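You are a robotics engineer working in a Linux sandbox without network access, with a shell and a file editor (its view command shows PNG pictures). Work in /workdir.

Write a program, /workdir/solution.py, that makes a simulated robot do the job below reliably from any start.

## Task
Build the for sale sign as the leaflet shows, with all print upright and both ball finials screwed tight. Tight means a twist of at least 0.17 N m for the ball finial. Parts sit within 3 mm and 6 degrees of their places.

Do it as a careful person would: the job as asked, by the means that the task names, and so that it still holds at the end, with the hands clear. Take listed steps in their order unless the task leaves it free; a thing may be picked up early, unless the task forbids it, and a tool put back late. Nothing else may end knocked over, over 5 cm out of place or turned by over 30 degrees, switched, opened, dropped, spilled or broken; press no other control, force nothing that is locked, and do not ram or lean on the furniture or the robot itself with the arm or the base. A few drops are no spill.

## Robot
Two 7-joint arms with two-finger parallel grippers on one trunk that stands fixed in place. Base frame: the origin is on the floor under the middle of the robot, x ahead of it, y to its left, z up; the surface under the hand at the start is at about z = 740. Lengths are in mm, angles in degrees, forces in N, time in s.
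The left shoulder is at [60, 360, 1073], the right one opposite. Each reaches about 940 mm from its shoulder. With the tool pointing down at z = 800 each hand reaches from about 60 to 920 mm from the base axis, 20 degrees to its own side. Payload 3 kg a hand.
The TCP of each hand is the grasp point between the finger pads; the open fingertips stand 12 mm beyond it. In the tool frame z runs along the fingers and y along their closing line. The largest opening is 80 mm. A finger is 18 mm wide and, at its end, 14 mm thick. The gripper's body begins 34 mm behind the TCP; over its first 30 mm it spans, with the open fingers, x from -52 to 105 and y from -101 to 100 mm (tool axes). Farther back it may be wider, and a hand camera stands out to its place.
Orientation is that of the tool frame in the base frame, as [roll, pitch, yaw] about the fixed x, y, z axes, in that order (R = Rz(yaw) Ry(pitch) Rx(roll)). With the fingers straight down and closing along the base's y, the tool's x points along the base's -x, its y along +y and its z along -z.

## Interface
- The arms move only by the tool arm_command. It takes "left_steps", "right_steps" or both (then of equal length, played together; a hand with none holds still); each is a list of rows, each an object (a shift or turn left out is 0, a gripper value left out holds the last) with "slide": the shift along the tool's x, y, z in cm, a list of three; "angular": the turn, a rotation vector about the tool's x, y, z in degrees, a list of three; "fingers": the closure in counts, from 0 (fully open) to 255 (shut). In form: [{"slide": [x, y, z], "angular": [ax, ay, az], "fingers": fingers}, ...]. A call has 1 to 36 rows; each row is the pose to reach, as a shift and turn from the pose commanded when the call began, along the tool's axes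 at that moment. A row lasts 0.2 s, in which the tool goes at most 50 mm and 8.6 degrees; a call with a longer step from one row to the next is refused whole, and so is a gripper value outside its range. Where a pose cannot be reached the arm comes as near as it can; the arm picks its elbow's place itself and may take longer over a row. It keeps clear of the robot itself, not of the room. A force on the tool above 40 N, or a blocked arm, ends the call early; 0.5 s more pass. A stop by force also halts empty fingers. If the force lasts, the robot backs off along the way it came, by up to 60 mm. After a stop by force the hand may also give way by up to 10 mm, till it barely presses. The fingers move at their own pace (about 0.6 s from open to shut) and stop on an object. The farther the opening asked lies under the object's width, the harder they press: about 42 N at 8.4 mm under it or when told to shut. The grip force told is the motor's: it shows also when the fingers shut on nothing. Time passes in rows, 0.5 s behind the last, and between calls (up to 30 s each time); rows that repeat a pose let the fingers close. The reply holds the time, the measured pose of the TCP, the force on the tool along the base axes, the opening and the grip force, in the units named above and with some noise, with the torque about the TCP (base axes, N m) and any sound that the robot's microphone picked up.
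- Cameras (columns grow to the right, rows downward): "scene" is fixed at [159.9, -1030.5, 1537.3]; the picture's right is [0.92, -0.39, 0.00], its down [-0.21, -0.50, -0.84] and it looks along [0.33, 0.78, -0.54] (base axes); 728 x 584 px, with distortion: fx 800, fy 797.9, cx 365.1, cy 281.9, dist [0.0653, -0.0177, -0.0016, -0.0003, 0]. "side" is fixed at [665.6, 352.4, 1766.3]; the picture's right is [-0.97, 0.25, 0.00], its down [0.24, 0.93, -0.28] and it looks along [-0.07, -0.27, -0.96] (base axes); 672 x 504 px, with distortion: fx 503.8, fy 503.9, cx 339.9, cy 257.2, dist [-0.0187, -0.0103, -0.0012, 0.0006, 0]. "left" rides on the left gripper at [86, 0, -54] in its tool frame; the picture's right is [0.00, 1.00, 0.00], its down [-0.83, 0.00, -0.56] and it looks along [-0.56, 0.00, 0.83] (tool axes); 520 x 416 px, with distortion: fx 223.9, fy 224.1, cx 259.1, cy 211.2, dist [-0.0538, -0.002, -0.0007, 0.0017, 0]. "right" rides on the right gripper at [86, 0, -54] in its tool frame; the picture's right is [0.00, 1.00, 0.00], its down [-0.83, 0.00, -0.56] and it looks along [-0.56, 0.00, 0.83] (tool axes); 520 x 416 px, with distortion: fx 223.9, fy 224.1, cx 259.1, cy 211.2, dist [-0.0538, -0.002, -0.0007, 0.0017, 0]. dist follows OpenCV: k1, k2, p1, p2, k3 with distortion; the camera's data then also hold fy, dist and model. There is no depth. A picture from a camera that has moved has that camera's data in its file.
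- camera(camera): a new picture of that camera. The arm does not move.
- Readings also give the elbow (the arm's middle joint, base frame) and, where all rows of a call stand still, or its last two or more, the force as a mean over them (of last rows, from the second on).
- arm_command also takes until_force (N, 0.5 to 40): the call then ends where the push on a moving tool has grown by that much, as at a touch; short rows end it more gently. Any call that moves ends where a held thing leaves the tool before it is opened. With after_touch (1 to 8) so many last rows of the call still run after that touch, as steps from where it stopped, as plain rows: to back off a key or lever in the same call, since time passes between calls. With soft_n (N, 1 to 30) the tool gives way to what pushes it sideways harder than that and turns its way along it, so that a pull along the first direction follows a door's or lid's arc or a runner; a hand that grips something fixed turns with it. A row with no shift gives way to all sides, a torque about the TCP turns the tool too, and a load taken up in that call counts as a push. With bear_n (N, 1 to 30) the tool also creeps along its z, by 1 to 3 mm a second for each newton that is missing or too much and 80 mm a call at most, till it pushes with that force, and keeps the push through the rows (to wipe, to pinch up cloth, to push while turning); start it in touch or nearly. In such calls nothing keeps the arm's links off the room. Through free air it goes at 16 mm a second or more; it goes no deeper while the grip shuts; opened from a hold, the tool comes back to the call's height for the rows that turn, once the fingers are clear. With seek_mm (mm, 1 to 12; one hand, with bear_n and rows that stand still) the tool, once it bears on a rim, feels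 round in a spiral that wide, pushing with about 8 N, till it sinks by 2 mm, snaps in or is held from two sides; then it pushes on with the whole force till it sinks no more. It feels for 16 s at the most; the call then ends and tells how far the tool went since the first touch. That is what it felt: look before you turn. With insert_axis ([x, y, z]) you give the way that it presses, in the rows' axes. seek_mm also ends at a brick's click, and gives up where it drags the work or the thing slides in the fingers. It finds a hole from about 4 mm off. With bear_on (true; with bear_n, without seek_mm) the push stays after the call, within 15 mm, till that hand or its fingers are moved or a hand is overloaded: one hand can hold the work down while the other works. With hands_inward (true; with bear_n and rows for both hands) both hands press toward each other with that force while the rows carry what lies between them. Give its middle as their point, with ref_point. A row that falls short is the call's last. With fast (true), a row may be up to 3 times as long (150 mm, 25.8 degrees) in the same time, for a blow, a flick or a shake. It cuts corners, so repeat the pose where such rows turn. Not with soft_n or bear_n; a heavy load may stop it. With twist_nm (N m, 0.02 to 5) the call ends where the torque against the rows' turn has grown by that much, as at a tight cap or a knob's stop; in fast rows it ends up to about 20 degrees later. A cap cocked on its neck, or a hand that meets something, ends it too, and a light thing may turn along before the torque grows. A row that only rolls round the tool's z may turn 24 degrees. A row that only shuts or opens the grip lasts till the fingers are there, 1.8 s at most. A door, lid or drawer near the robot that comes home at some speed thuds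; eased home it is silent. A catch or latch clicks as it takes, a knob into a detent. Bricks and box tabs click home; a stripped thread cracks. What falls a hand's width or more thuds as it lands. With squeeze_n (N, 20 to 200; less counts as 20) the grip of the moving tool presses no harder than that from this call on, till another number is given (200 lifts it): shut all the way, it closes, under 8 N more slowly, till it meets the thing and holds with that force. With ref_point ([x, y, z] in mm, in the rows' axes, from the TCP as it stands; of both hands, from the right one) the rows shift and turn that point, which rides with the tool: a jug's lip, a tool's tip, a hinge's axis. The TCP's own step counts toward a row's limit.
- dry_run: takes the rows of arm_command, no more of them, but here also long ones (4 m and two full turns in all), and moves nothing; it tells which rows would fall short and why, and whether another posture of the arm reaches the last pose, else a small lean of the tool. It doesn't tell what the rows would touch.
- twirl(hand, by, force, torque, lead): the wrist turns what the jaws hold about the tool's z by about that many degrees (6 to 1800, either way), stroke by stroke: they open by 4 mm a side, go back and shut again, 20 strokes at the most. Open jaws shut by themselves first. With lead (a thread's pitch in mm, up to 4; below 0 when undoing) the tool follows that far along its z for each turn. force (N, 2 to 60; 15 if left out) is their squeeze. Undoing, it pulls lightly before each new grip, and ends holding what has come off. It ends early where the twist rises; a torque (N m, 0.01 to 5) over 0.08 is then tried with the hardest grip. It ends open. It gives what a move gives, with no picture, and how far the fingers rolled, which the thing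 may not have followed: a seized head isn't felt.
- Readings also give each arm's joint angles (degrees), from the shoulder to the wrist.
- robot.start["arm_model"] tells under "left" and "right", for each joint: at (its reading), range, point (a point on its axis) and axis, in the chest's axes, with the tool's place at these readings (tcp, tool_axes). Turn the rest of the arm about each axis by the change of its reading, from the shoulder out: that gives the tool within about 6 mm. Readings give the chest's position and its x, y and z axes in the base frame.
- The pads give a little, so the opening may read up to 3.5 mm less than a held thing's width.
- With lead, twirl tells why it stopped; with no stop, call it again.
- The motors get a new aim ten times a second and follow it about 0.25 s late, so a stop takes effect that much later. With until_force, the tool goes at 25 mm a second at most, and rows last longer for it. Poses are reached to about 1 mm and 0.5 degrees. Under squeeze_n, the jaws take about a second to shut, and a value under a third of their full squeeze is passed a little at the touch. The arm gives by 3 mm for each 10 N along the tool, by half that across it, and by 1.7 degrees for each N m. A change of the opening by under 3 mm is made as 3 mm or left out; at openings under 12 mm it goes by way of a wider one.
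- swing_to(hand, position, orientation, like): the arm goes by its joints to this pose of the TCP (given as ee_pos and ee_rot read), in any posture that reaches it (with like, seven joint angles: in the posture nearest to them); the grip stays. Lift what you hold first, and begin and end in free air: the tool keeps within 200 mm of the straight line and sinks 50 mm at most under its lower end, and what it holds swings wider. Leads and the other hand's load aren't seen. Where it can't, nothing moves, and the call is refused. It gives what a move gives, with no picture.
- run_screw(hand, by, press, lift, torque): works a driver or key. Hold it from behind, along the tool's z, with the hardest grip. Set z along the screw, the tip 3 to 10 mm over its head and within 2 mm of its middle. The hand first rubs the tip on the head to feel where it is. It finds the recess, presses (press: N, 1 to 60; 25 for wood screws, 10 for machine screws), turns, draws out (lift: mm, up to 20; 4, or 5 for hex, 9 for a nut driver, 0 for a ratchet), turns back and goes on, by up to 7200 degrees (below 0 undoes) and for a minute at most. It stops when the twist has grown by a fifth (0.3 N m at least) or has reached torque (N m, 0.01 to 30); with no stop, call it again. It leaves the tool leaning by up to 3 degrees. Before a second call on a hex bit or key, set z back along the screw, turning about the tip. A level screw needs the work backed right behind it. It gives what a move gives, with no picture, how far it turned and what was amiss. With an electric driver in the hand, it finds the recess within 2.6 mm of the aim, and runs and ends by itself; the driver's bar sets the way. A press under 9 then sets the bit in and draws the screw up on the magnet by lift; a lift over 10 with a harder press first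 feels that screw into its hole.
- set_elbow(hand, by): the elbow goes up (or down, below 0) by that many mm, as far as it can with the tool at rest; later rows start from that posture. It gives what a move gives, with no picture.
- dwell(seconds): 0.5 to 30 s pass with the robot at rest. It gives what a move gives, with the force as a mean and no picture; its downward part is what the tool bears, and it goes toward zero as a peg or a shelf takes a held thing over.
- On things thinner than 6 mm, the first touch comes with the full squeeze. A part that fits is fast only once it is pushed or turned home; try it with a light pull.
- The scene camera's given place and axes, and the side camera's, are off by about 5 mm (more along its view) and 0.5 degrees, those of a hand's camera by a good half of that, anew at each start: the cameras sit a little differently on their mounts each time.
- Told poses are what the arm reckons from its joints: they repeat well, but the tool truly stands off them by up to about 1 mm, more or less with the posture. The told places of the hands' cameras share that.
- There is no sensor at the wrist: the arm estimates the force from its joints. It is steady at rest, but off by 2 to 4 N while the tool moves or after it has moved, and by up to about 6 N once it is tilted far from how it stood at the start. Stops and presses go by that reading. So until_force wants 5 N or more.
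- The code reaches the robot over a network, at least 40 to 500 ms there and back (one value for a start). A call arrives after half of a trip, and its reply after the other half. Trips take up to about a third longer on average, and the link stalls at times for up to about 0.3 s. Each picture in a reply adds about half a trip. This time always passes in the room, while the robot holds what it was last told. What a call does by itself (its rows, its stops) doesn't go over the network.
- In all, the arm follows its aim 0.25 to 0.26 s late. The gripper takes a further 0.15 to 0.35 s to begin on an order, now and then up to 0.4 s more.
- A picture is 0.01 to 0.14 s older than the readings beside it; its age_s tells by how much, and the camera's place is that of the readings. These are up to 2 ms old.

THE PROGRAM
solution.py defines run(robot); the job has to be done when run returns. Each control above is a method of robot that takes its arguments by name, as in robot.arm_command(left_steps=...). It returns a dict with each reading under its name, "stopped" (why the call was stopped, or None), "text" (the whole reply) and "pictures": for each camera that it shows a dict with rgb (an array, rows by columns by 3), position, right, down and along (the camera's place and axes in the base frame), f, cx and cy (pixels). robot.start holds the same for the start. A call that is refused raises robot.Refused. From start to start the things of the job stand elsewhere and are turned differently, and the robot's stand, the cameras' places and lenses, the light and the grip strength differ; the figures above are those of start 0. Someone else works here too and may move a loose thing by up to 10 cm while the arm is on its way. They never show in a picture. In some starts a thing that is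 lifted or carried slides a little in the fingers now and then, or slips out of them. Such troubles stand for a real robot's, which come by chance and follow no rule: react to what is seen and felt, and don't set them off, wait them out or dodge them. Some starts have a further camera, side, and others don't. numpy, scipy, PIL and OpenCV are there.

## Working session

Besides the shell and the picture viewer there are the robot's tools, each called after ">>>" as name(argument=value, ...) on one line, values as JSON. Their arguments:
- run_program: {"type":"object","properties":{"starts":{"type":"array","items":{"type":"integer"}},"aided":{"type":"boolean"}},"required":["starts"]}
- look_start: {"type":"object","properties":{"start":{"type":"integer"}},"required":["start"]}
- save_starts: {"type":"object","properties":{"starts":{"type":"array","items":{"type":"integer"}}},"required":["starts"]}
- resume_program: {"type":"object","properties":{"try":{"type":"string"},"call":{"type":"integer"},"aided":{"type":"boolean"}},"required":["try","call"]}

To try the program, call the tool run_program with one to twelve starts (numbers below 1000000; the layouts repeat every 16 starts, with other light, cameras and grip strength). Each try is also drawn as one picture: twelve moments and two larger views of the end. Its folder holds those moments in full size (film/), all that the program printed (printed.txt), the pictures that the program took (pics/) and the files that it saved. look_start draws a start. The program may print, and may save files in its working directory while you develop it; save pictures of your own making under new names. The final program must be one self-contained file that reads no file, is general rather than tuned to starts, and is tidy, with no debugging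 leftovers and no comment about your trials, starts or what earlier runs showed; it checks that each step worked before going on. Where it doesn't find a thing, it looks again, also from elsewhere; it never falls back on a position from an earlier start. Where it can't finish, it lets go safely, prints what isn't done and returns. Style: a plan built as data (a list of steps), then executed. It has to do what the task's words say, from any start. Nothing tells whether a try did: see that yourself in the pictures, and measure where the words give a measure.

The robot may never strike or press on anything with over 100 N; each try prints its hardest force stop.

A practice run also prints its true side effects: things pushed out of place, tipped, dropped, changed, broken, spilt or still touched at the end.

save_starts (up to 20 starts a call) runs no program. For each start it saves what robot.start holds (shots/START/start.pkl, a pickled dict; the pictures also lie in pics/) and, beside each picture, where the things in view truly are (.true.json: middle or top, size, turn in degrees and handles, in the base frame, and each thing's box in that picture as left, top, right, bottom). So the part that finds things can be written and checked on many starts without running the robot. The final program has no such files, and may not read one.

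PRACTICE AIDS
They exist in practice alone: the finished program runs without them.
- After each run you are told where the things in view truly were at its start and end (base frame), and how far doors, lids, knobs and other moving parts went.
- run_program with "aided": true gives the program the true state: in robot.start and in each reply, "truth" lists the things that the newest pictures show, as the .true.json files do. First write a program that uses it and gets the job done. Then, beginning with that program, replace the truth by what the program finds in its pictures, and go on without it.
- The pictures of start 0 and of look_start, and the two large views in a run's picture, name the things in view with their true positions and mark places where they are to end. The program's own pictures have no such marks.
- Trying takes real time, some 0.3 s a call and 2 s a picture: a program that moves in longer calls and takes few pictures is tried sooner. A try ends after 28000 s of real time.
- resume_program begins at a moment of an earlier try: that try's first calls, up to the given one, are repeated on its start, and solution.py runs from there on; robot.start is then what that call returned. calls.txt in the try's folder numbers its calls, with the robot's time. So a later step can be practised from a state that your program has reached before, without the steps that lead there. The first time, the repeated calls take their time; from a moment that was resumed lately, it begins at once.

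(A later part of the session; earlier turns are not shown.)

```bash
cd /workdir; cat src/e_views.py src/f_finding.py
```

```text
# ---------------------------------------------------------------- pictures

PALM = box((-15, 13), (-104, 104), (-70, -34))
PAD_CORNER = (9.0, 48.75, -4.8)        # of an open finger, on the camera's side
TABLE_SPOTS = np.array(list(itertools.product(range(330, 900, 8), range(-560, 560, 8), [TABLE])))

# A colour is a range in each of four tones. These are logarithms, measured against the table top.
Colour = namedtuple("Colour", "red blue light cool", defaults=[(-9, 9)] * 4)
COLOURS = {
    "foreign": Colour(red=(0.06, 9)),
    "wood": Colour(red=(0.05, 0.21), blue=(-0.3, -0.06), light=(-1.2, 9)),
    "black": Colour(red=(-0.28, -0.03), blue=(0.12, 0.4), light=(-9, -0.55)),
    "grey": Colour(red=(-0.22, 0.0), blue=(0.03, 0.38), light=(-1.2, 0.25), cool=(0.2, 9)),
    "white": Colour(red=(-0.22, 0.0), blue=(0.02, 0.38), light=(-0.5, 9), cool=(0.13, 9)),
    "navy": Colour(red=(-0.4, 0.02), blue=(0.36, 9), light=(-9, 0)),
    "red": Colour(red=(0.36, 9), blue=(-0.2, 0.3)),
    "green": Colour(red=(-9, -0.2), blue=(-0.4, 0.08)),
    "teal": Colour(red=(-9, -0.32), blue=(0.1, 0.5)),
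    "yellow": Colour(red=(-0.05, 0.16), blue=(-9, -0.4)),
    "gold": Colour(red=(0.02, 0.26), blue=(-1.1, -0.33), light=(-1.4, 9)),
    "orange": Colour(red=(0.22, 0.55), blue=(-9, -0.22)),
}
PRINTED = ("navy", "red", "green", "teal", "yellow", "orange")     # gaps in these are letters and lines
SOFTNESS = Colour(0.05, 0.05, 0.2, 0.06)


def told_pose(picture):
    """The pose of the camera that a picture tells."""
    left, _, right = np.linalg.svd(np.array([picture[key] for key in ("right", "down", "along")]).T)
    return pose(picture["position"], left @ right)


class View:
    """A picture that a hand took at the pose `tool`. `mounts` holds how each camera sits on its hand.

    The arms' own boxes, `blinds`, are left out. Colours are measured against the table top
    between the `known` things, or, where too little of it is seen, against `table_tone`.
    """

    def __init__(self, picture, side, tool, mounts, blinds, known=NO_BOXES, table_tone=None):
        self.side, self.tool, self.mounts, self.blinds, self.fix = side, tool, mounts, blinds, np.eye(4)
        self.focal = np.array([picture["f"], picture.get("fy", picture["f"])])
        self.centre = np.array([picture["cx"], picture["cy"]])
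        self.lens = np.array(picture.get("dist", np.zeros(5)), float)
        self.rgb = cv2.GaussianBlur(picture["rgb"].astype(np.float32), (0, 0), 0.6)
        self.free = 1 - cv2.dilate(self.cover(blinds), np.ones((7, 7)))
        red, green, blue = np.moveaxis(np.log(self.rgb + 8), -1, 0)
        tones = np.dstack([red - green, blue - green, (red + green + blue) / 3, blue - red])
        spots = self.project(TABLE_SPOTS)
        spots = spots[self.sees(spots) & (self.sample(self.cover(known), spots) == 0)]
        self.table_tone = np.median(self.sample(tones, spots), 0) if len(spots) > 150 or table_tone is None else table_tone
        self.tones = tones - self.table_tone
        self.light = np.ascontiguousarray(self.tones[..., 2])
        self.tones[..., 1] -= 0.2 * self.light.clip(0, 0.35)
        self.tones[..., 3] -= 0.25 * self.light.clip(-0.3, 0.35)
        self.maps = {}

    def camera(self):
        return self.fix @ self.tool @ self.mounts[self.side]

    def eye(self):
        return self.camera()[:3, 3]

    def rays(self, step):
        """The lines of sight of every step-th pixel."""
        rows, columns = np.mgrid[step // 2:self.rgb.shape[0]:step, step // 2:self.rgb.shape[1]:step]
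        bent = (np.dstack([columns, rows]) - self.centre) / self.focal
        straight = cv2.undistortPoints(bent.reshape(-1, 1, 2), np.eye(3), self.lens).reshape(bent.shape)
        return unit(np.dstack([straight, np.ones(rows.shape)])) @ self.camera()[:3, :3].T

    def project(self, points):
        """Pixels of points, also well outside the picture."""
        local = (points - self.eye()) @ self.camera()[:3, :3]
        x, y = np.moveaxis(local[..., :2] / np.maximum(local[..., 2:], 1e-3), -1, 0)
        k1, k2, p1, p2, k3 = self.lens
        r2 = np.minimum(x * x + y * y, 3.0)
        gain = 1 + r2 * (k1 + r2 * (k2 + r2 * k3))
        near = r2 < 3
        bent = np.stack([x * gain + near * (2 * p1 * x * y + p2 * (r2 + 2 * x * x)),
                         y * gain + near * (2 * p2 * x * y + p1 * (r2 + 2 * y * y))], -1)
        return np.clip(bent * self.focal + self.centre, -5000, 5000)

    def sample(self, image, pixels, smooth=cv2.INTER_LINEAR):
        """Values of an image at pixels; 0 outside of it."""
        rows = pixels.reshape(-1, 2).astype(np.float32)
        rows = np.pad(rows, ((0, -len(rows) % 512 or 512), (0, 0))).reshape(-1, 512, 2)
        values = cv2.remap(image, rows, None, smooth).reshape(-1, *image.shape[2:])
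        return values[:pixels.size // 2].reshape(pixels.shape[:-1] + image.shape[2:])

    def sees(self, pixels):
        return self.sample(self.free, pixels, cv2.INTER_NEAREST) > 0

    def frames(self, pixels):
        return ((pixels > 4) & (pixels < np.array(self.rgb.shape[1::-1]) - 5)).all(-1)

    def colour(self, name):
        """How much each pixel is of a colour, from 0 to 1."""
        if name not in self.maps:
            low, high = np.array(COLOURS[name], np.float32).T
            inside = np.minimum(self.tones - low, high - self.tones) / np.float32(SOFTNESS)
            tint = (inside.min(-1) / 2 + 0.5).clip(0, 1)
            self.maps[name] = cv2.morphologyEx(tint, cv2.MORPH_CLOSE, np.ones((5, 5))) if name in PRINTED else tint
        return self.maps[name]

    def cover(self, boxes):
        """The pixels that boxes take up."""
        mask = np.zeros(self.rgb.shape[:2], np.uint8)
        for one in boxes:
            corners = carry(one, CORNERS)
            points = corners[:, None] + np.linspace(0, 0.5, 5)[:, None, None, None] * (corners - corners[:, None])
            points = points[(points - self.eye()) @ self.camera()[:3, 2] > 5]
            if len(points):
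                cv2.fillConvexPoly(mask, cv2.convexHull(self.project(points).round().astype(np.int32)), 1)
        return mask


def mount_error(views):
    """By how much a camera sits off its mount, told by where it sees the rims of the open fingers' black pads."""
    along = np.linspace(2.5, 13, 8)[:, None]
    rim = np.vstack([along * (0, 0, 1), along * (-1, 0, 0)]) + PAD_CORNER
    finger, pad = (np.vstack([rim + (0, off, 0), (rim + (0, off, 0)) * (1, -1, 1)]) for off in (0.7, -0.7))
    grid = np.array(list(itertools.product(np.linspace(-1, 1, 15), repeat=3))) * (7, 7, 12)
    grid, best = grid @ views[0].mounts[views[0].side][:3, :3].T, np.zeros(3)
    for span in (1, 0.25, 0.06):
        shifts, score = best + span * grid, 0.0
        for view in views:
            light, dark = (view.sample(view.rgb.mean(-1), view.project(carry(view.tool, points - shifts[:, None])))
                           for points in (finger, pad))
            score += ((light - dark) / (light + dark + 20)).sum(1)
        best = shifts[score.argmax()]
    return best


# ---------------------------------------------------------------- fitting shapes to pictures

MOUNT_PLAY = np.array([0.1, 0.1, 0.1, 0.35, 0.35, 0.35])    # by how much a camera may sit off its mount, as seen from the TCP


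def twisted(twist, pivot):
    """The motion of a shift and a turn (six numbers) about a pivot pose."""
    return pivot @ pose(twist[:3], spun(twist[3:])) @ inv(pivot)


# Body: a kind of thing at a pose, with the boxes that may hide it.
Body = namedtuple("Body", "kind pose blinds")


class Outline:
    """Points along the contour of a thing and the rims of its holes, as far as one view shows them."""

    def __init__(self, view, kind, at, blinds, focus=None):
        self.view, self.colour = view, kind.colour
        local_eye = carry(inv(at), view.eye())
        self.scale = min(view.focal[0] / np.linalg.norm(local_eye - kind.centre[:3, 3]), 2.5)       # pixels a mm
        loops = []
        for solid in kind.solids:
            rays = solid - local_eye
            axes = np.linalg.svd(unit(rays), full_matrices=False)[2]
            loops.append(solid[cv2.convexHull(np.float32(rays @ axes[1:].T / (rays @ axes[:1].T)), returnPoints=False)[:, 0]])
        loops += [mark for mark in kind.marks if unit(local_eye - mark.mean(0))[2] > 0.35]
        starts, ends = np.vstack(loops), np.vstack([np.roll(loop, -1, 0) for loop in loops])
        loop = np.repeat(np.arange(len(loops)), [len(loop) for loop in loops])
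        length = np.linalg.norm(view.project(carry(at, ends)) - view.project(carry(at, starts)), axis=1)
        number = np.clip(length / 2.5, 1, 80).astype(int)
        edge = np.repeat(np.arange(len(number)), number)
        along = (np.concatenate([np.arange(n) for n in number]) + 0.5) / number[edge]
        own = starts[edge] + along[:, None] * (ends - starts)[edge]
        points, loop = carry(at, own), loop[edge]
        pixels = view.project(points)
        normals = unit(view.project(carry(at, own + 0.5 * unit(ends - starts)[edge])) - pixels)[:, ::-1] * (1, -1)
        inward = view.project(carry(at, own + 0.02 * (np.array([one.mean(0) for one in loops])[loop] - own))) - pixels
        normals *= -np.sign((normals * inward).sum(1))[:, None]
        blinds = np.concatenate([blinds, view.blinds])
        keep = view.frames(pixels) & ~hidden(view.eye(), points, blinds) & (distances(points, blinds).min(-1, initial=9) > 1)
        for index in range(len(kind.solids)):
            hull = pixels[loop == index].astype(np.float32)
            for i in np.nonzero(keep & (loop != index) & (loop < len(kind.solids)))[0]:
                keep[i] = cv2.pointPolygonTest(hull, tuple(pixels[i]), True) < -1
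        self.points, self.pixels, self.normals, self.edge = (values[keep] for values in (points, pixels, normals, edge))
        self.contour = loop[keep] < len(kind.solids)
        self.weight = np.minimum(length / number / 2.5, 1)[self.edge]
        if focus is not None:
            self.weight *= 0.1 + 0.9 / (1 + (distances(self.points, focus).min(-1) / 40) ** 2)

    def across(self, image, offsets):
        return self.view.sample(image, self.pixels[:, None] + offsets[:, None] * self.normals[:, None])

    def contrast(self, offsets):
        """How much more the picture is of the thing's colour within an edge so far out than beyond it."""
        tint, light = self.view.colour(self.colour), self.view.light
        within = np.maximum(self.across(tint, offsets - 1.2), 0.8 * self.across(tint, offsets - 1.2 - 1.3 * self.scale))
        beyond = self.across(tint, offsets + 2.6)
        rim = (3 * (self.across(light, offsets + 1.5) - self.across(light, offsets - 1.5))).clip(-1, 1)
        return np.where(self.contour[:, None], within - beyond + within * beyond * abs(rim) / 2, rim)

    def edges(self, reach):
        """How far out the picture's edges lie, and how clear they are."""
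        offsets = np.arange(-reach - 0.5, reach + 0.6, 0.5)
        slope = np.linalg.norm(self.across(self.view.rgb, offsets + 0.5) - self.across(self.view.rgb, offsets - 0.5), axis=2)
        near = (abs(np.subtract.outer(*[np.arange(len(slope))] * 2)) < 3) & np.equal.outer(self.edge, self.edge)
        slope, gate = (near @ values / near.sum(1, keepdims=True) for values in (slope, 0.25 + self.contrast(offsets).clip(0)))
        peak = (slope[:, 1:-1] >= slope[:, :-2]) & (slope[:, 1:-1] > slope[:, 2:])
        merit = peak * (slope ** 0.5 * gate * np.exp(-(offsets / reach) ** 2))[:, 1:-1]
        rows, best = np.arange(len(slope)), merit.argmax(1) + 1
        before, top, after = (slope[rows, best + i] for i in (-1, 0, 1))
        found = offsets[best] + (0.25 * (after - before) / np.maximum(2 * top - before - after, 1e-6)).clip(-0.3, 0.3)
        return found, peak.any(1) * self.weight * np.minimum(top / 20, 1) * np.minimum(gate[rows, best], 1)

    def shifts(self, motions):
        """How far out the points move in the picture with each of some small motions."""
        return np.array([((self.view.project(carry(motion, self.points)) - self.pixels) * self.normals).sum(1)
                         for motion in motions]).T


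class Match:
    """The pose of one body, or of several as a whole, fitted to pictures.

    play: by how much it may be off along and about the axes of a pivot (level and through its middle, if not given).
    focus: boxes near which its edges count the most.
    """

    def __init__(self, bodies, views, play, pivot=None, focus=None):
        self.bodies, self.views, self.focus = bodies, views, focus
        self.pose, self.motion = bodies[0].pose, np.eye(4)
        self.agreement = self.support = 0.0     # how much of the edges found, and of the whole outline, fits closely
        self.pivot = pose((self.pose @ bodies[0].kind.centre)[:3, 3]) if pivot is None else pivot
        self.play, self.amounts = np.diag(play).astype(float), np.zeros(6)

    def outlines(self):
        outlines = (Outline(view, kind, self.motion @ at, blinds, self.focus)
                    for view in self.views for kind, at, blinds in self.bodies)
        return [outline for outline in outlines if outline.weight.sum() > 3]

    def shifts(self, outline):
        return 50 * outline.shifts([twisted(twist / 50, self.pivot) for twist in self.play])

    def move(self, amounts):
        motion = twisted(amounts @ self.play, self.pivot)
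        self.pose, self.motion, self.amounts = motion @ self.pose, motion @ self.motion, self.amounts + amounts
        self.pivot = moved(self.pivot, carry(motion, self.pivot[:3, 3]) - self.pivot[:3, 3])

    def slide(self, span=1.0, axes=(0, 1, 5)):
        """Tries poses all over the play of some axes and takes the one at which the colours agree best."""
        outlines, offsets = self.outlines(), np.arange(-24, 24.1, 0.5)
        grid = np.linspace(-span, span, 13 if len(axes) > 2 else 25)
        trials = np.array(list(itertools.product(*(grid if k in axes else [0] for k in range(6)))), np.float32)
        score = -0.5 * np.linalg.norm(trials + self.amounts, axis=1)
        for outline in outlines:
            index = (trials @ np.float32(2 * self.shifts(outline).T) + 48.5).astype(int).clip(0, 96)
            score += outline.contrast(offsets)[np.arange(index.shape[1]), index] @ outline.weight
        self.move(trials[score.argmax()])
        return self

    def alone(self, outline):
        """How far out the edges lie if the thing is fitted to this one view by itself, and how surely."""
        own = Match([self.bodies[0]._replace(pose=self.pose)], [outline.view], (16, 16, 0, 0, 0, 4)).slide().slide(0.3).snap()
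        return outline.shifts([own.motion])[:, 0], outline.weight * max(own.score(), 0) * own.agreement ** 4

    def snap(self, mounts=None):
        """Draws the outline onto the edges in the pictures. Given the cameras' mounts, it fits these along."""
        done = np.r_[self.amounts, np.zeros(13)]
        columns = {"right": slice(6, 12), "left": slice(12, 18)} if mounts else {}
        for reach in (10.0, 4.0, 3.0, 2.0, 2.0, 2.0) if mounts else (3.0, 2.0, 2.0):
            rows, offsets, weights = [np.zeros((0, 19))], [[]], [[]]
            outlines = self.outlines()
            for outline in outlines:
                row = np.zeros((len(outline.points), 19))
                row[:, :6], row[:, -1] = self.shifts(outline), 0.15 * outline.contour
                if mounts:
                    nudges = [twisted(-twist / 10, outline.view.tool) for twist in np.diag(MOUNT_PLAY)]
                    row[:, columns[outline.view.side]] = 10 * outline.shifts(nudges)
                offset, weight = self.alone(outline) if reach > 4 else outline.edges(reach)
                rows, offsets, weights = rows + [row], offsets + [offset], weights + [weight]
            rows, offsets, weights = (np.concatenate(values) for values in (rows, offsets, weights))
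            step = np.zeros(19)
            for scale in max(reach / 2, 1) * np.array([1.5, 1.0, 0.6, 0.4, 0.4]):
                trust = weights / (1 + ((offsets - rows @ step) / scale) ** 2)
                step = np.linalg.solve(rows.T @ (trust[:, None] * rows) + np.eye(19), rows.T @ (trust * offsets) - done)
            done[:18] += step[:18]
            self.move(step[:6])
            for side, column in columns.items():
                mounts[side] = twisted(step[column] * MOUNT_PLAY, np.eye(4)) @ mounts[side]
        fitting = weights @ (abs(offsets - rows @ step) < 0.8)
        self.agreement = fitting / max(weights.sum(), 1)
        self.support = fitting / (sum(outline.weight.sum() for outline in outlines) + 3)
        return self

    def score(self):
        """How well the pictures show the thing at this pose: about 0 if it is not there, up to 1."""
        outlines = self.outlines()
        total = sum(outline.contrast(np.zeros(1))[:, 0] @ outline.weight for outline in outlines)
        return total / (sum(outline.weight.sum() for outline in outlines) + 3)


# ---------------------------------------------------------------- searching the table

CELL = 3.0
WORK_AREA = np.array([(325.0, -640.0), (1080.0, 530.0)])
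SEEN = 0.15             # the least score at which a thing counts as seen


def floor_plan(views, colour, height, known):
    """How much each cell of a level plane is of a colour, in the mean of the views. Known things are left out."""
    x, y = np.meshgrid(*(np.arange(low, high, CELL) for low, high in WORK_AREA.T), indexing="ij")
    cells = np.dstack([x, y, np.full(x.shape, height)])
    total, weight = np.zeros(x.shape), np.full(x.shape, 0.2)
    for view in views:
        pixels = view.project(cells)
        clear = view.sample(view.free & (1 - cv2.dilate(view.cover(known), np.ones((3, 3)))), pixels, cv2.INTER_NEAREST)
        clear = clear * np.minimum(400 / np.linalg.norm(cells - view.eye(), axis=-1), 1.3) ** 3
        total += clear * view.sample(view.colour(colour), pixels)
        weight += clear
    return cells, np.float32(total / weight)


def search(kind, rest, views, known):
    """The likeliest poses of a thing that rests so, anywhere and turned any way: matches, the best first."""
    low, high = bounds(rest @ kind.boxes[0])
    height = min(carry(rest, np.vstack(kind.solids))[:, 2].mean() + 0.15 * (high - low)[2], high[2])
    height = low[2] if kind is KINDS["leaflet"] else height
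    cells, plan = floor_plan(views, kind.colour, height, known)
    half = (high - low)[:2] / 2
    span = np.arange(-int(np.hypot(*half) / CELL) - 6, int(np.hypot(*half) / CELL) + 7) * CELL
    yaws, responses = np.arange(0, 180, 7.5 if half.max() > 30 else 22.5), []
    for yaw in yaws:
        beyond = abs(np.dstack(np.meshgrid(span, span, indexing="ij")) @ turn("z", yaw)[:2, :2]) - half
        within = beyond.max(-1) < 1
        flanks = [(abs(beyond[..., k] - 11) < 5) & (beyond[..., 1 - k] < 5) for k in (0, 1)]
        template = within / within.sum() - sum(flank / flank.sum() for flank in flanks) / 2
        responses.append(cv2.filter2D(plan ** 1.5, -1, template, borderType=cv2.BORDER_REPLICATE))
    best, found = np.max(responses, 0), []
    for _ in range(4):
        i, j = np.unravel_index(best.argmax(), best.shape)
        if best[i, j] < 0.1:
            break
        best[np.linalg.norm(cells - cells[i, j], axis=-1) < max(25, 0.7 * half.max())] = 0
        yaw = yaws[np.argmax([response[i, j] for response in responses])]
        for flip in (0,) if len(kind.turns) > 1 and rest[2, 2] > 0.9 else (0, 180):
            at = flat(*cells[i, j, :2], 0, yaw + flip) @ moved(rest, -(low + high) / 2 * (1, 1, 0))
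            leeway = max(12, half.max() / 5)
            match = Match([Body(kind, at, known)], views, (leeway, leeway, 0, 0, 0, np.clip(900 / half.max(), 8, 25)))
            found.append(match.slide().slide(0.7).slide(0.25).snap())
    return sorted(found, key=lambda match: -match.score())


def clutter_in(views, known):
    """Boxes round the other things that lie on the table, band by band."""
    cells, plan = floor_plan(views, "foreign", TABLE + 25, known)
    solid = ndimage.binary_opening(plan > 0.8, iterations=3)
    boxes = []
    for first in range(0, len(solid), 20):
        band = solid[first:first + 20]
        labels, count = ndimage.label(ndimage.binary_closing(np.pad(band.any(0), 9), iterations=8)[9:-9])
        for label in range(1, count + 1):
            x, y, _ = cells[first:first + 20][band & (labels == label)].T
            boxes.append(box((x.min() - 4, x.max() + 4), (y.min() - 4, y.max() + 4), (TABLE, TABLE + 45)))
    return np.array(boxes).reshape(-1, 4, 4)


# ---------------------------------------------------------------- finding a part that may lie any way

HUNTING_GROUND = np.stack(np.meshgrid(range(270, 1080, 6), range(-700, 640, 6), TABLE + np.array([3, 12, 26, 45, 75, 120, 175]),
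                                      indexing="ij"), -1)
BOX_TURNS = Rotation.create_group("O").as_matrix().round()


class Clues:
    """What one view says for and against a lost part's being at some points."""

    def __init__(self, view, kind, known):
        self.view = view
        owners = [None] + [thing for thing in known for _ in thing.kind.boxes]
        depths = crossings(view.eye(), view.rays(3), np.concatenate([TABLE_TOP[None]] + [thing.boxes() for thing in known]))
        self.depth, nearest = (cv2.resize(np.float32(values), view.free.shape[::-1], interpolation=cv2.INTER_NEAREST)
                               for values in (depths.min(-1).clip(0, 9999), depths.argmin(-1)))
        explained = np.zeros(view.free.shape, np.float32)
        for index, thing in enumerate(owners[1:], 1):
            plain = thing.name in ("base", "rack", "stand")
            cover = cv2.dilate(np.float32(nearest == index), np.ones((5, 5)))
            explained = np.maximum(explained, cover * (view.colour(thing.kind.colour) if plain else 1))
        tint = cv2.morphologyEx(cv2.blur(view.colour(kind.colour), (2, 2)), cv2.MORPH_CLOSE, np.ones((5, 5)))
        self.gain = np.float32((tint * (1 - explained) - (1 - tint)) * view.free)
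        self.depth *= view.free

    def at(self, points):
        """How much speaks for each point, from -1 to 1, and how much that counts."""
        pixels, far = self.view.project(points), np.linalg.norm(points - self.view.eye(), axis=-1)
        shown = far < self.view.sample(self.depth, pixels, cv2.INTER_NEAREST) + 4
        return self.view.sample(self.gain, pixels), shown * np.minimum(350 / far, 1.6) ** 2


def likely_spots(clues, kind, count=4):
    """The points at which most speaks for a lost part."""
    total, weight = 0.0, 0.3
    for clue in clues:
        gain, counts = clue.at(HUNTING_GROUND)
        total, weight = total + counts * gain.clip(-0.4), weight + counts
    spread = np.clip(np.sort(kind.size)[1] / 14, 1, 3)
    heat = ndimage.gaussian_filter((total / weight).clip(0) ** 2, (spread, spread, 0))
    for _ in range(count):
        spot = HUNTING_GROUND.reshape(-1, 3)[heat.argmax()]
        if heat.max() > 0.003:
            yield spot
        heat[np.linalg.norm((HUNTING_GROUND - spot)[..., :2], axis=-1) < 25 + kind.size.max() / 2] = 0


@functools.lru_cache(None)
def skin(kind):
    """Points all over a kind's box, from its middle, and the patches that they stand for as vectors along the normal."""
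    points, patches = [], []
    for k, sense in itertools.product(range(3), (-1, 1)):
        cuts = np.clip(kind.size // 7, 1, 10).astype(int)
        lines = [[sense / 2] if i == k else (np.arange(cuts[i]) + 0.5) / cuts[i] - 0.5 for i in range(3)]
        face = np.array(list(itertools.product(*lines))) * kind.size
        points.append(face * (0.8, 0.8, 1) if kind.round else face)
        patches.append(np.tile(sense * np.eye(3)[k] * np.prod(kind.size) / kind.size[k] / len(face), (len(face), 1)))
    return np.vstack(points), np.vstack(patches)


def swarm(clues, kind, spot, guesses=()):
    """The pose near a spot at which a part covers most of its colour, found by trial and refinement; and how well."""
    chance, (points, patches) = np.random.default_rng(0), skin(kind)
    clues = sorted(clues, key=lambda clue: -clue.at(spot + 10 * CORNERS)[1].sum())[:7]

    def merits(rots, places):
        merit, most = 0.0, 1e-3
        for clue in clues:
            area = np.maximum(np.einsum("nij,ni->nj", rots, unit(clue.view.eye() - places)) @ patches.T, 0)
            n, k = np.nonzero(area)
            gain, counts = clue.at(np.einsum("nij,nj->ni", rots[n], points[k]) + places[n])
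            merit += np.bincount(n, area[n, k] * counts * gain, len(rots))
            most += area.sum(1) * np.minimum(350 / np.linalg.norm(clue.view.eye() - places, axis=1), 1.6) ** 2
        return merit, merit / most
    rests = turn("z", chance.uniform(0, 360, 1600)) @ BOX_TURNS[chance.integers(24, size=1600)]
    rots = np.concatenate([rests, Rotation.random(1200, random_state=0).as_matrix()])
    places = spot + chance.normal(0, 4 + kind.size.max() / 10, (len(rots), 3)) * (1, 1, 0.4)
    for guess in guesses:
        rots, places = np.r_[rots, [guess[:3, :3]] * 5], np.r_[places, [(guess @ kind.centre)[:3, 3]] * 5]
    for stride in 0.78 ** np.arange(14):
        places[:, 2] = np.maximum(places[:, 2], TABLE + abs(rots[:, 2]) @ kind.size / 2 - 1)
        merit, share = merits(rots, places)
        best = np.argsort(-merit)[:int(10 + 70 * stride)]
        found = pose(places[best[0]], rots[best[0]]) @ inv(kind.centre), share[best[0]]
        parents = np.resize(best, 600)
        noise = stride * chance.uniform(0.2, 1, (600, 1)) * chance.normal(size=(600, 6)) * (np.arange(600) >= len(best))[:, None]
        places = places[parents] + 14 * noise[:, :3]
        rots = rots[parents] @ spun(noise[:, 3:] * np.minimum(1500 / (kind.size.sum() - kind.size), 40))
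    return found


def print_agreement(kind, at, views, blinds):
    """How well the bands of ink on a part show where they should, if it has this pose."""
    total = 0.0
    for face, sense, view in itertools.product({ink.face for ink in kind.ink}, (1, -1), views):
        k = "xyz".index(face)
        across, along = {"x": (1, 2), "y": (0, 2), "z": (0, 1)}[face]
        low, high = bounds(kind.boxes[0])
        lines = [[high[i] if sense > 0 else low[i]] if i == k else np.arange(low[i] + 1.5, high[i] - 1.4) for i in range(3)]
        own = np.stack(np.meshgrid(*lines), -1).reshape(-1, 3)
        points = carry(at, own)
        sight = view.eye() - points.mean(0)
        facing = sense * unit(sight) @ at[:3, k]
        shown = view.sees(view.project(points)) & ~hidden(view.eye(), points + 2 * sense * at[:3, k], blinds)
        if facing > 0.3 and shown.mean() > 0.3 and (face, sense) != ("z", -1):
            shade = sum(ink.shade * (abs(own[:, across]) < ink.length / 2) * (own[:, along] > ink.low) * (own[:, along] < ink.high)
                        for ink in kind.ink if ink.face == face)
            shade = 0.6 * (shade[shown] - shade[shown].mean())
            seen = view.sample(view.light, view.project(points[shown]))
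            total += facing * (250 / np.linalg.norm(sight)) ** 2 * shade @ (seen - shade / 2) / len(own)
    return total
```

```bash
cd /workdir; cat src/f_scene.py src/c_parts.py
```

```text
# ---------------------------------------------------------------- what is where

GOOD = 0.5
FREE_PLAY = (4, 4, 4, 5, 5, 5)


def misfit(kind, at, seat):
    """How far a part's middle is from where it is when seated, and by what angle it is turned."""
    return min((apart(at @ kind.centre, seat @ spin @ kind.centre) for spin in kind.turns), key=lambda off: off[1])


class Scene:
    """What is known about the things on the table."""

    def __init__(self, mounts):
        self.things = [Thing(name, fitted=True) for name in ("base", "rod", "rod")]
        self.things += [Thing(name) for name in ["rack", "stand", "leaflet"] + [s.part for s in PLAN if isinstance(s, Fit)]]
        for thing in self.named(*KEPT):
            thing.holder = self.named(KEPT[thing.name][0])[0]
        self.base, self.mounts = self.things[0], mounts

    def named(self, *names):
        return [thing for name in names for thing in self.things if thing.name == name]

    def known(self, *but):
        return [thing for thing in self.things if thing.pose is not None and thing not in but]

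    def boxes(self, *but):
        return np.concatenate([NO_BOXES] + [thing.boxes() for thing in self.known(*but)])

    def body(self, thing, at=None):
        return Body(thing.kind, thing.pose if at is None else at, self.boxes(thing))

    def match(self, thing, views, play, at=None, pivot=None):
        return Match([self.body(thing, at)], views, play, pivot)

    def parts(self):
        """The known parts, but for those that are built in for good."""
        return [thing for thing in self.known() if any(thing.name == step.part for step in PLAN)
                and not (thing.steps and self.covered(thing))]

    def group(self, holder):
        """The base, the rack or the stand, and all that it holds."""
        return [holder] + [thing for thing in self.known(holder) if thing.holder is holder or thing.fitted and holder.fitted]

    # ---- at the start

    def find(self, thing, views):
        """Looks for a thing that rests on the table in its usual way, and for all that it holds."""
        contents = [other for other in self.things if other.holder is thing]
        rot = {"finial": turn("y", 90), "leaflet": turn("x", LEAFLET_LEAN)}.get(thing.name, np.eye(3))
        for match in search(thing.kind, thing.kind.resting(rot), views, self.boxes()):
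            if match.score() > SEEN and clearance((match.pose @ thing.kind.boxes[:1])[None], self.boxes())[0] > -5:
                thing.pose = match.pose
                if sum(self.find_kept(one, views) - SEEN for one in contents) >= 0:
                    return
                for one in thing, *contents:
                    one.pose = None

    def find_kept(self, thing, views):
        """Puts a thing in that free place of its holder at which it is seen best; returns how well."""
        holder, foot = thing.holder, KEPT[thing.name][1]
        taken = [other.pose[:2, 3] for other in self.group(holder)[1:]]
        places = [holder.pose @ pose((x, y, foot)) for x, y in PLACES[holder.name]]
        places = [at for at in places if all(np.linalg.norm(at[:2, 3] - other) > 20 for other in taken)]
        scores = [self.match(thing, views, (2, 2, 0, 0, 0, 0), at).slide(axes=(0, 1)).score() for at in places]
        thing.pose = places[np.argmax(scores)]
        return max(scores)

    def survey(self, views, *names):
        """Looks for those of the named things that have not been found yet; returns what is still missing."""
        for thing in self.named(*names):
            if thing.pose is None:
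                self.find(thing, views)
        return [thing.name for thing in self.named(*names) if thing.pose is None]

    def calibrate(self, views):
        """Fits the base and the cameras' mounts to the views together; tells whether they all agree."""
        for side in {view.side for view in views}:
            self.mounts[side] = moved(self.mounts[side], mount_error([view for view in views if view.side == side]))
        match = self.match(self.base, views, (20, 20, 0, 0, 0, 20)).snap(self.mounts)
        self.base.pose = match.pose
        for rod, x in zip(self.named("rod"), RODS):
            rod.pose = match.pose @ pose((x, 40, 16))
        return match.agreement > 0.85

    # ---- later on

    def follow(self, holder, views):
        """Finds the base, the rack or the stand again, with all that it holds; tells whether that worked."""
        group, last, guesses = self.group(holder), holder.pose, [holder.pose]
        for everywhere in (False, True):
            if everywhere:
                found = search(holder.kind, holder.kind.resting(np.eye(3)), views, self.boxes(*group))
                guesses = [match.pose @ spin for match in found for spin in holder.kind.turns]
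            matches = []
            for guess in guesses:
                shift_along(self.things, holder, guess)
                matches.append(Match([self.body(thing) for thing in group], views, (12, 12, 0, 0, 0, 6)).slide().slide(0.25).snap())
            best = max(matches, key=Match.score, default=None)
            log('   follow',holder.name,best and (round(best.score(),2),round(best.agreement,2),best.motion[:2,3]))  #DEV
            if best and best.score() > SEEN and best.agreement > 0.6:
                shift_along(self.things, holder, best.pose)
                return True
        shift_along(self.things, holder, last)
        return False

    def shows(self, thing, views):
        """Whether the views show a thing where it is known to be."""
        return self.match(thing, views, (3, 3, 0, 0, 0, 2)).slide().score() > SEEN

    def covered(self, part):
        """Whether a fitted part is screwed on or lies under a later one."""
        later = [thing.boxes() for thing in self.known(part) if thing.steps and PLAN.index(thing.steps[0]) > PLAN.index(part.steps[0])]
        return len(part.steps) > 1 or clearance(moved(part.boxes(), 6 * UP)[None], np.concatenate([NO_BOXES, *later]))[0] < -1

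    def anchor(self, view, focus):
        """Corrects a view's camera so that it agrees with the sign, most of all near some boxes; tells whether it does."""
        view.fix = np.eye(4)
        match = Match([self.body(thing) for thing in self.group(self.base)], [view], (2.5, 2.5, 2.5, 0.3, 0.3, 0.3),
                      pose(focus[0, :3, 3], view.camera()[:3, :3]), focus).slide(1.5, (0, 1)).snap()
        shift = carry(match.motion, focus[0, :3, 3]) - focus[0, :3, 3]
        log('   anchor',view.side,shift,'s',round(match.score(),2),round(match.agreement,2))  #DEV
        view.fix = inv(match.motion)
        return np.linalg.norm(shift) < 5 and match.score() > SEEN / 2

    def sighted(self, part, views, tool):
        """How a hand that comes for a part has to shift sideways and turn; None if the part is not as it was known."""
        pivot = flat(*part.middle(), np.degrees(np.arctan2(-tool[0, 1], tool[1, 1])))
        twist = 0 if part.kind.round and abs(part.pose[2, 2]) > 0.9 else min(6, 200 / part.kind.size.max())
        near = self.match(part, views, (0, 3, 0, 0, 0, twist), pivot=pivot).slide(1.3, (1, 5)).snap()
        others = [part.pose] + [pivot @ flat(0, 0, 0, 180) @ inv(pivot) @ part.pose] * (part.name == "finial")
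        rival = max(self.match(part, views, (14, 14, 0, 0, 0, 2 * twist), at, pivot).slide().snap().score() for at in others)
        log('   sighted',(inv(pivot)@near.motion@pivot)[:2,3],round(yaw_of(near.motion),1),'s',round(near.score(),2),round(near.agreement,2),'rival',round(rival,2))  #DEV
        return near.motion if near.score() > max(SEEN, 0.7 * rival) else None

    def in_hand(self, part, views, tool):
        """The best match for a held part, which may have slid or turned between the fingers."""
        def fitted(angle, span):
            at = twisted(np.array([0, 0, 0, 0, angle, 0]), tool) @ part.pose
            match = self.match(part, views, (5, 1.5, 5, 0.5, 5, 0.5), at, tool)
            return match.slide(span, (0, 2, 4)).slide(span, (1,)).slide(0.25, (0, 2, 4)).snap()
        near, far = fitted(0, 0.3), fitted(0, 2)
        if max(near.support, far.support) < GOOD or far.support > near.support + 0.1:
            far = max([far] + [fitted(angle, 2) for angle in (-12, 12, -25, 25, -40, 40, -55, 55, -70, 70)], key=lambda match: match.support)
        return far if far.support > 1.1 * near.support + 0.03 else near

    def closely(self, part, views, at):
        """The best match for a part near a pose, free to shift and turn in every way."""
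        match = self.match(part, views, FREE_PLAY, at, at @ part.kind.centre)
        return match.slide(2, (0, 2, 4)).slide(1, (1, 3, 5)).slide(0.5, (0, 1, 2)).snap()

    def seated(self, part, views, seat):
        """Whether the views show a part in a seat."""
        match = self.closely(part, views, seat)
        off, angle = misfit(part.kind, match.pose, seat)
        angle = np.degrees(np.arccos(match.pose[2, 2].clip(-1, 1))) if part.kind.round else angle
        log('   seated',part.name,(inv(seat@part.kind.centre)@match.pose@part.kind.centre)[:3,3],round(angle,1),'s',round(match.score(),2),round(match.agreement,2))  #DEV
        return match.score() > SEEN and off < 2.4 and angle < 5

    def traces(self, part, views, last):
        """Rough poses at which a lost part may be, the likeliest first."""
        clues = [Clues(view, part.kind, self.known(part)) for view in views]
        spots = [*likely_spots(clues, part.kind), (last @ part.kind.centre)[:3, 3]]
        found = sorted((swarm(clues, part.kind, spot, [last]) for spot in spots), key=lambda trace: -trace[1])
        log('   traces',part.name,[((at@part.kind.centre)[:3,3],round(float(share),2)) for at,share in found])  #DEV
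        return [at for at, share in found if share > 0.08]

    def identify(self, part, views, rough):
        """The pose of a part as close views show it, the right way round; or None."""
        kind, blinds = part.kind, self.boxes(part)
        clues = [Clues(view, kind, self.known(part)) for view in views]
        rough, share = swarm(clues, kind, (rough @ kind.centre)[:3, 3], [rough])
        spins = [spin for spin in BOX_TURNS if abs(abs(spin) @ kind.size - kind.size).max() < 11]
        shapes = {tuple(abs(spin) @ kind.size) + (spin[2, 2] * (part.name == "finial"),): spin for spin in spins}
        matches = [self.closely(part, views, rough @ kind.centre @ pose(rot=spin) @ inv(kind.centre)) for spin in shapes.values()]
        match = max(matches, key=lambda match: match.score() * match.agreement)
        log('   identify',part.name,round(float(share),2),[(round(m.score(),2),round(m.agreement,2)) for m in matches])  #DEV
        if share < 0.1 or match.score() < SEEN:
            return None
        spins = [np.eye(3)] + [spin for spin in spins if abs(abs(spin) @ kind.size - kind.size).max() < 5]
        ways = [match.pose @ kind.centre @ pose(rot=spin) @ inv(kind.centre) for spin in spins]
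        log('   print',[round(float(print_agreement(kind,at,views,blinds))*1000) for at in ways])  #DEV
        return self.settled(part, views, max(ways, key=lambda at: print_agreement(kind, at, views, blinds)))

    def settled(self, part, views, at):
        """A measured pose, made exact if the part rests plainly on the table or on top of the base or a holder."""
        kind = part.kind
        if kind.round and abs(at[2, 2]) < 0.7:
            at = at @ pose(rot=turn("z", np.degrees(np.arctan2(at[2, 1], at[2, 0]))))
        k = abs(at[2, :3]).argmax()
        up = at[:3, k] * np.sign(at[2, k])
        level = spun(np.degrees(np.cross(up, UP))) @ at[:3, :3]
        x, y, z = (at @ kind.centre)[:3, 3]
        for height in (0, 20, 24, 28):
            rest = kind.resting(level, x, y, TABLE + height)
            off = abs(carry(rest @ kind.boxes[0], CORNERS) - carry(at @ kind.boxes[0], CORNERS))[:, 2].max()
            if off < (3.5 if height == 0 else 1.9):
                return self.match(part, views, (2, 2, 0, 0, 0, 3), rest).snap().pose
        return at
# ---------------------------------------------------------------- boxes
# A box is a pose whose three axes are scaled to its half sizes.

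CORNERS = np.array(list(itertools.product((-1.0, 1.0), repeat=3)))


def box(x, y, z):
    low, high = np.array([x, y, z], float).T
    return pose((low + high) / 2, np.diag((high - low) / 2))


def block(size, x=0.0, y=0.0):
    return pose((x, y, size[2] / 2), np.diag(size) / 2)


def bounds(boxes):
    half = abs(boxes[..., :3, :3]).sum(-1)
    return boxes[..., :3, 3] - half, boxes[..., :3, 3] + half


def clearance(groups, obstacles, enough=10.0):
    """The least gap between each group of boxes and the obstacles, counted up to enough."""
    movers = groups.reshape(-1, 4, 4)
    (low, high), (floor, ceiling) = bounds(movers), bounds(obstacles)
    near = np.ones((len(movers), len(obstacles)), bool)
    for k in range(3):
        near &= (low[:, None, k] < ceiling[:, k] + enough) & (high[:, None, k] > floor[:, k] - enough)
    i, j = np.nonzero(near)
    a, b = movers[i, :3], obstacles[j, :3]
    edges_a, edges_b = a[..., :3].swapaxes(1, 2), b[..., :3].swapaxes(1, 2)
    crossed = np.cross(edges_a[:, :, None], edges_b[:, None]).reshape(-1, 9, 3)
    axes = unit(np.concatenate([edges_a, edges_b, crossed], 1))
    spans = abs(axes @ np.concatenate([a[..., :3], b[..., :3], b[..., 3:] - a[..., 3:]], 2))
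    least = np.full(len(groups), enough)
    np.minimum.at(least, i // groups.shape[1], (spans[..., 6] - spans[..., :6].sum(-1)).max(1))
    return least


def crossings(eye, ways, boxes):
    """After how much of each way a ray from the eye is in each of the boxes; inf if it misses it."""
    into = inv(boxes)
    start = np.einsum("bij,...j->...bi", into[:, :3, :3], eye) + into[:, :3, 3]
    way = np.einsum("bij,...j->...bi", into[:, :3, :3], ways) + 1e-9
    one, other = (-1 - start) / way, (1 - start) / way
    enters = np.minimum(one, other).max(-1).clip(0)
    return np.where(enters < np.maximum(one, other).min(-1), enters, np.inf)


def hidden(eye, points, boxes):
    """Which points lie in or behind any of the boxes."""
    return (crossings(eye, points - eye, boxes) < 1).any(-1)


def distances(points, boxes):
    """From each point to each box."""
    half = np.linalg.norm(boxes[:, :3, :3], axis=1)
    local = np.einsum("...ki,kij->...kj", points[..., None, :] - boxes[:, :3, 3], boxes[:, :3, :3] / half[:, None])
    return np.linalg.norm(np.maximum(abs(local) - half, 0), axis=-1)


NO_BOXES = np.zeros((0, 4, 4))
TABLE_TOP = box((200, 1400), (-1500, 1500), (TABLE - 300, TABLE))

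# The gripper's body, its camera and the last link in the tool frame, with a margin.
HAND = np.array([
    box((-23, 23), (-104, 104), (-56, -32)),
    box((-33, 33), (-107, 107), (-126, -56)),
    box((-54, -20), (-20, 20), (-87, -42)),
    pose((93.5, 0, -65), turn("y", -34)) @ box((-15, 15), (-15, 15), (-15, 15)),
    pose((56, 0, -83), turn("y", -20)) @ box((-32, 32), (-7, 7), (-7, 7)),
    box((-26, 26), (-94, 94), (-155, -126)),
    box((-47, 47), (-26, 26), (-185, -107)),
    box((-36, 36), (-47, 47), (-185, -107)),
])
LENS = np.array([86.0, 0.0, -54.0])
FINGER = np.array([box((-9, 9), (0, 14), (-5, 12)), box((-10, 10), (0, 21), (-13, -5)), box((-11, 11), (0, 27), (-34, -13))])

# The wrist and the forearm of the right arm as balls: x, y, z and radius.
WRIST_BALLS = np.array([(0, -20, 0, 52), (0, 20, 0, 52), (-44, 0, -5, 56), (-88, 0, 15, 50), (-88, 0, -45, 52)], float)
FOREARM_BALLS = np.array([(0, 55, 0, 54), (0, 85, 0, 50), (0, 78, -45, 46), (0, 72, -90, 42), (0, 68, -135, 42),
                          (0, 45, -180, 52), (0, 15, -220, 62), (0, 0, -270, 62), (0, 0, -330, 62)], float)


def hand_boxes(opening):
    """The hand with its fingers at one opening or at each of an array of openings."""
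    shift = np.multiply.outer(opening, (0, 0.5, 0))
    finger = pose(shift)[..., None, :, :] @ FINGER
    body = np.broadcast_to(HAND, np.shape(opening) + HAND.shape)
    return np.concatenate([finger, flat(0, 0, 0, 180) @ finger, body], -3)


def link_balls(chain, joints):
    """The forearm and the wrist in each of an array of postures: the balls' middles and their radii."""
    _, fore, wrist, _ = chain.frames(joints)
    middles = [(balls[:, :3] * (1, chain.sign[0], 1)) @ link[:, :3, :3].swapaxes(1, 2) + link[:, None, :3, 3]
               for link, balls in ((fore, FOREARM_BALLS), (wrist, WRIST_BALLS))]
    return np.concatenate(middles, 1), np.r_[FOREARM_BALLS[:, 3], WRIST_BALLS[:, 3]]


def link_boxes(chain, joints):
    """The forearm and the wrist in one posture, as a box round each ball."""
    middles, radii = link_balls(chain, joints[None])
    return pose(middles[0], 0.85 * radii[:, None, None] * np.eye(3))


def link_clearance(chain, joints, obstacles, enough=30.0):
    middles, radii = link_balls(chain, joints)
    tall = obstacles[bounds(obstacles)[1][:, 2] > (middles[..., 2] - radii).min(initial=np.inf) - enough]
    return (distances(middles, tall) - radii[:, None]).min((1, 2), initial=enough)


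# ---------------------------------------------------------------- the things

def ring(diameter, z, x=0.0, y=0.0, corners=16):
    angle = (np.arange(corners) + 0.5) * 2 * np.pi / corners
    return np.c_[x + diameter / 2 * np.cos(angle), y + diameter / 2 * np.sin(angle), np.full(corners, z)]


def frame(length, width, z, x=0.0, y=0.0):
    return np.array([(x + i * length / 2, y + j * width / 2, z) for i, j in ((-1, -1), (1, -1), (1, 1), (-1, 1))])


def ball(diameter, z):
    return np.vstack([ring(diameter * np.cos(a), z + diameter / 2 * np.sin(a)) for a in np.radians(np.arange(-80, 81, 20))])


def upright_cylinder(diameter, height):
    return np.vstack([ring(diameter, 0), ring(diameter, height)])


# Ink: a band on both x faces, on both y faces or on the top (z), by which a part's way up can be told.
# It is `length` long across the face, reaches from `low` to `high` on it, and is lighter by `shade`.
Ink = namedtuple("Ink", "face length low high shade")


class Kind:
    """A kind of thing, upright with its origin in the middle of its foot.

    turns: in how many turns about its z it is the same. solids: its convex pieces as corner points.
    marks: the rims of its holes. neck: how far up it is gripped. stands: whether it stands safely on the bare table.
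    """

    def __init__(self, size, colour, turns=2, solids=None, marks=(), ink=(), extra=(), neck=None, stands=True):
        self.size, self.colour, self.marks, self.ink = np.array(size, float), colour, marks, ink
        self.round = turns > 4
        self.turns = pose(rot=turn("z", np.arange(turns) * 360 / turns))
        self.boxes = np.array([block(size), *extra])
        self.solids = solids or [carry(self.boxes[0], CORNERS)]
        self.neck, self.stands = neck or size[2], stands
        self.centre = pose(self.boxes[0, :3, 3])

    def resting(self, rot, x=0.0, y=0.0, z=TABLE):
        """The pose in which it lies on a surface at height z, turned by rot, with its middle over x, y."""
        low, high = bounds(pose(rot=rot) @ self.boxes[0])
        return pose((x - (low[0] + high[0]) / 2, y - (low[1] + high[1]) / 2, z - low[2]), rot)


RODS = (-88, 88)
TILE_SLOTS = {"green tile": -128, "teal tile": -78, "orange tile": -28}
KINDS = {
    "base": Kind((320, 130, 24), "black", turns=1,
                 marks=[frame(42.6, 6.6, 24, x, -40) for x in TILE_SLOTS.values()]
                 + [frame(25.2, 25.2, 24, x, 40) for x in RODS]
                 + [frame(100.4, 24.9, 24, 58, -40), ring(11.6, 24, 138, -40, 8)]),
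    "rod": Kind((8, 8, 158), "grey", turns=24, solids=[upright_cylinder(8, 158)]),
    "rack": Kind((185, 220, 20), "wood"),
    "stand": Kind((170, 70, 28), "wood"),
    "leaflet": Kind((420, 2, 297), "white", extra=[box((-210, 210), (-145, -1), (0, 297))]),
    "post": Kind((24, 24, 133), "white", ink=[Ink("x", 5, 0, 133, -0.3)]),
    "strip": Kind((160, 4, 32), "yellow", ink=[Ink("y", 114, 15, 26, -0.3)], stands=False),
    "panel": Kind((160, 4, 92), "navy", ink=[Ink("y", 94, 18, 42, 0.5), Ink("y", 28, 48, 74, 0.5)], stands=False),
    "rail": Kind((212, 26, 14), "white", ink=[Ink("z", 101, -2.5, 2.5, -0.5)],
                 marks=[frame(101, 5, 14)] + [ring(9.2, 14, x, 0, 8) for x in RODS]),
    "finial": Kind((24, 24, 39), "gold", turns=24, solids=[upright_cylinder(24, 16), ball(23, 27.5)], neck=22),
    "plate": Kind((100, 4, 38), "red", ink=[Ink("y", 86, 17, 28, 0.3)], stands=False),
    **{name: Kind((42, 6, 46), name.split()[0], ink=[Ink("y", 32, 14, 22, 0.25), Ink("y", 26, 27, 39, 0.25)], stands=False)
       for name in TILE_SLOTS},
    "holder": Kind((99, 24, 34), "grey", ink=[Ink("z", 93, -9, 9, -0.3)], marks=[frame(93, 18, 34)]),
    "pack": Kind((89, 15, 51), "white", ink=[Ink("y", 89, 44, 49, -0.8)]),
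    "pen": Kind((11, 11, 120), "navy", turns=24, solids=[upright_cylinder(11, 120)], stands=False),
}

LEAFLET_LEAN = 29.0

# Where things are kept: the holder and the height of their foot in it; and the places that each holder has.
KEPT = {"post": ("stand", 10), "pen": ("stand", 6),
        **{name: ("rack", 6) for name in ("strip", "panel", "plate", *TILE_SLOTS)}}
PLACES = {"stand": [(-60, 0), (0, 0), (60, 0)],
          "rack": [(0, -30), (0, 30)] + [(x, y) for x in (-60, 0, 60) for y in (-90, 90)]}


class Thing:
    """One thing on the table. Its pose is None while it is not known where it is."""

    def __init__(self, name, at=None, fitted=False):
        self.name, self.kind, self.pose = name, KINDS[name], at
        self.holder = None          # the rack or stand that it is kept in
        self.fitted = fitted        # whether it belongs to the sign by now
        self.steps = ()             # the steps of the plan that are done with it

    def boxes(self):
        return self.pose @ self.kind.boxes

    def middle(self):
        return self.boxes()[0, :3, 3]


def shift_along(things, holder, at):
    """Gives the base, the rack or the stand a new pose, together with all that it holds."""
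    motion = at @ inv(holder.pose)
    for thing in things:
        if thing.pose is not None and (thing is holder or thing.holder is holder or thing.fitted and holder.fitted):
            thing.pose = motion @ thing.pose


# ---------------------------------------------------------------- the plan

# Fit: a part goes down into its seat (in the frame of the sign's base), the last `depth` mm of the way guided.
# Where the hand cannot follow it all the way, it may slide the last `slide` mm by itself.
# With `feel`, the hand feels round for the hole; other parts would turn in the fingers if it did.
Fit = namedtuple("Fit", "part seat depth slide feel", defaults=[0, False])
# Screw: the part that the step before has set on is turned down to its seat till it is tight.
Screw = namedtuple("Screw", "part seat")

PLAN = [
    Fit("post", (88, 40, 16), 158, feel=True),
    Fit("post", (-88, 40, 16), 158, feel=True),
    Fit("strip", (0, 40, 24), 125, slide=60),
    Fit("panel", (0, 40, 56), 93, slide=24),
    Fit("rail", (0, 40, 149), 25),
    Fit("finial", (88, 40, 170.5), 3.5, feel=True),
    Screw("finial", (88, 40, 163)),
    Fit("finial", (-88, 40, 170.5), 3.5, feel=True),
    Screw("finial", (-88, 40, 163)),
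    Fit("plate", (0, 40, 155), 8),
    Fit("orange tile", (TILE_SLOTS["orange tile"], -40, 12), 12, slide=7),
    Fit("teal tile", (TILE_SLOTS["teal tile"], -40, 12), 12, slide=7),
    Fit("green tile", (TILE_SLOTS["green tile"], -40, 12), 12, slide=7),
    Fit("holder", (58, -40, 14), 10),
    Fit("pack", (58, -40, 17), 31),
    Fit("pen", (138, -40, 4), 20, feel=True),
]


def pending(things):
    """The steps of the plan that are not done yet."""
    return [step for step in PLAN if not any(step in thing.steps for thing in things)]
```

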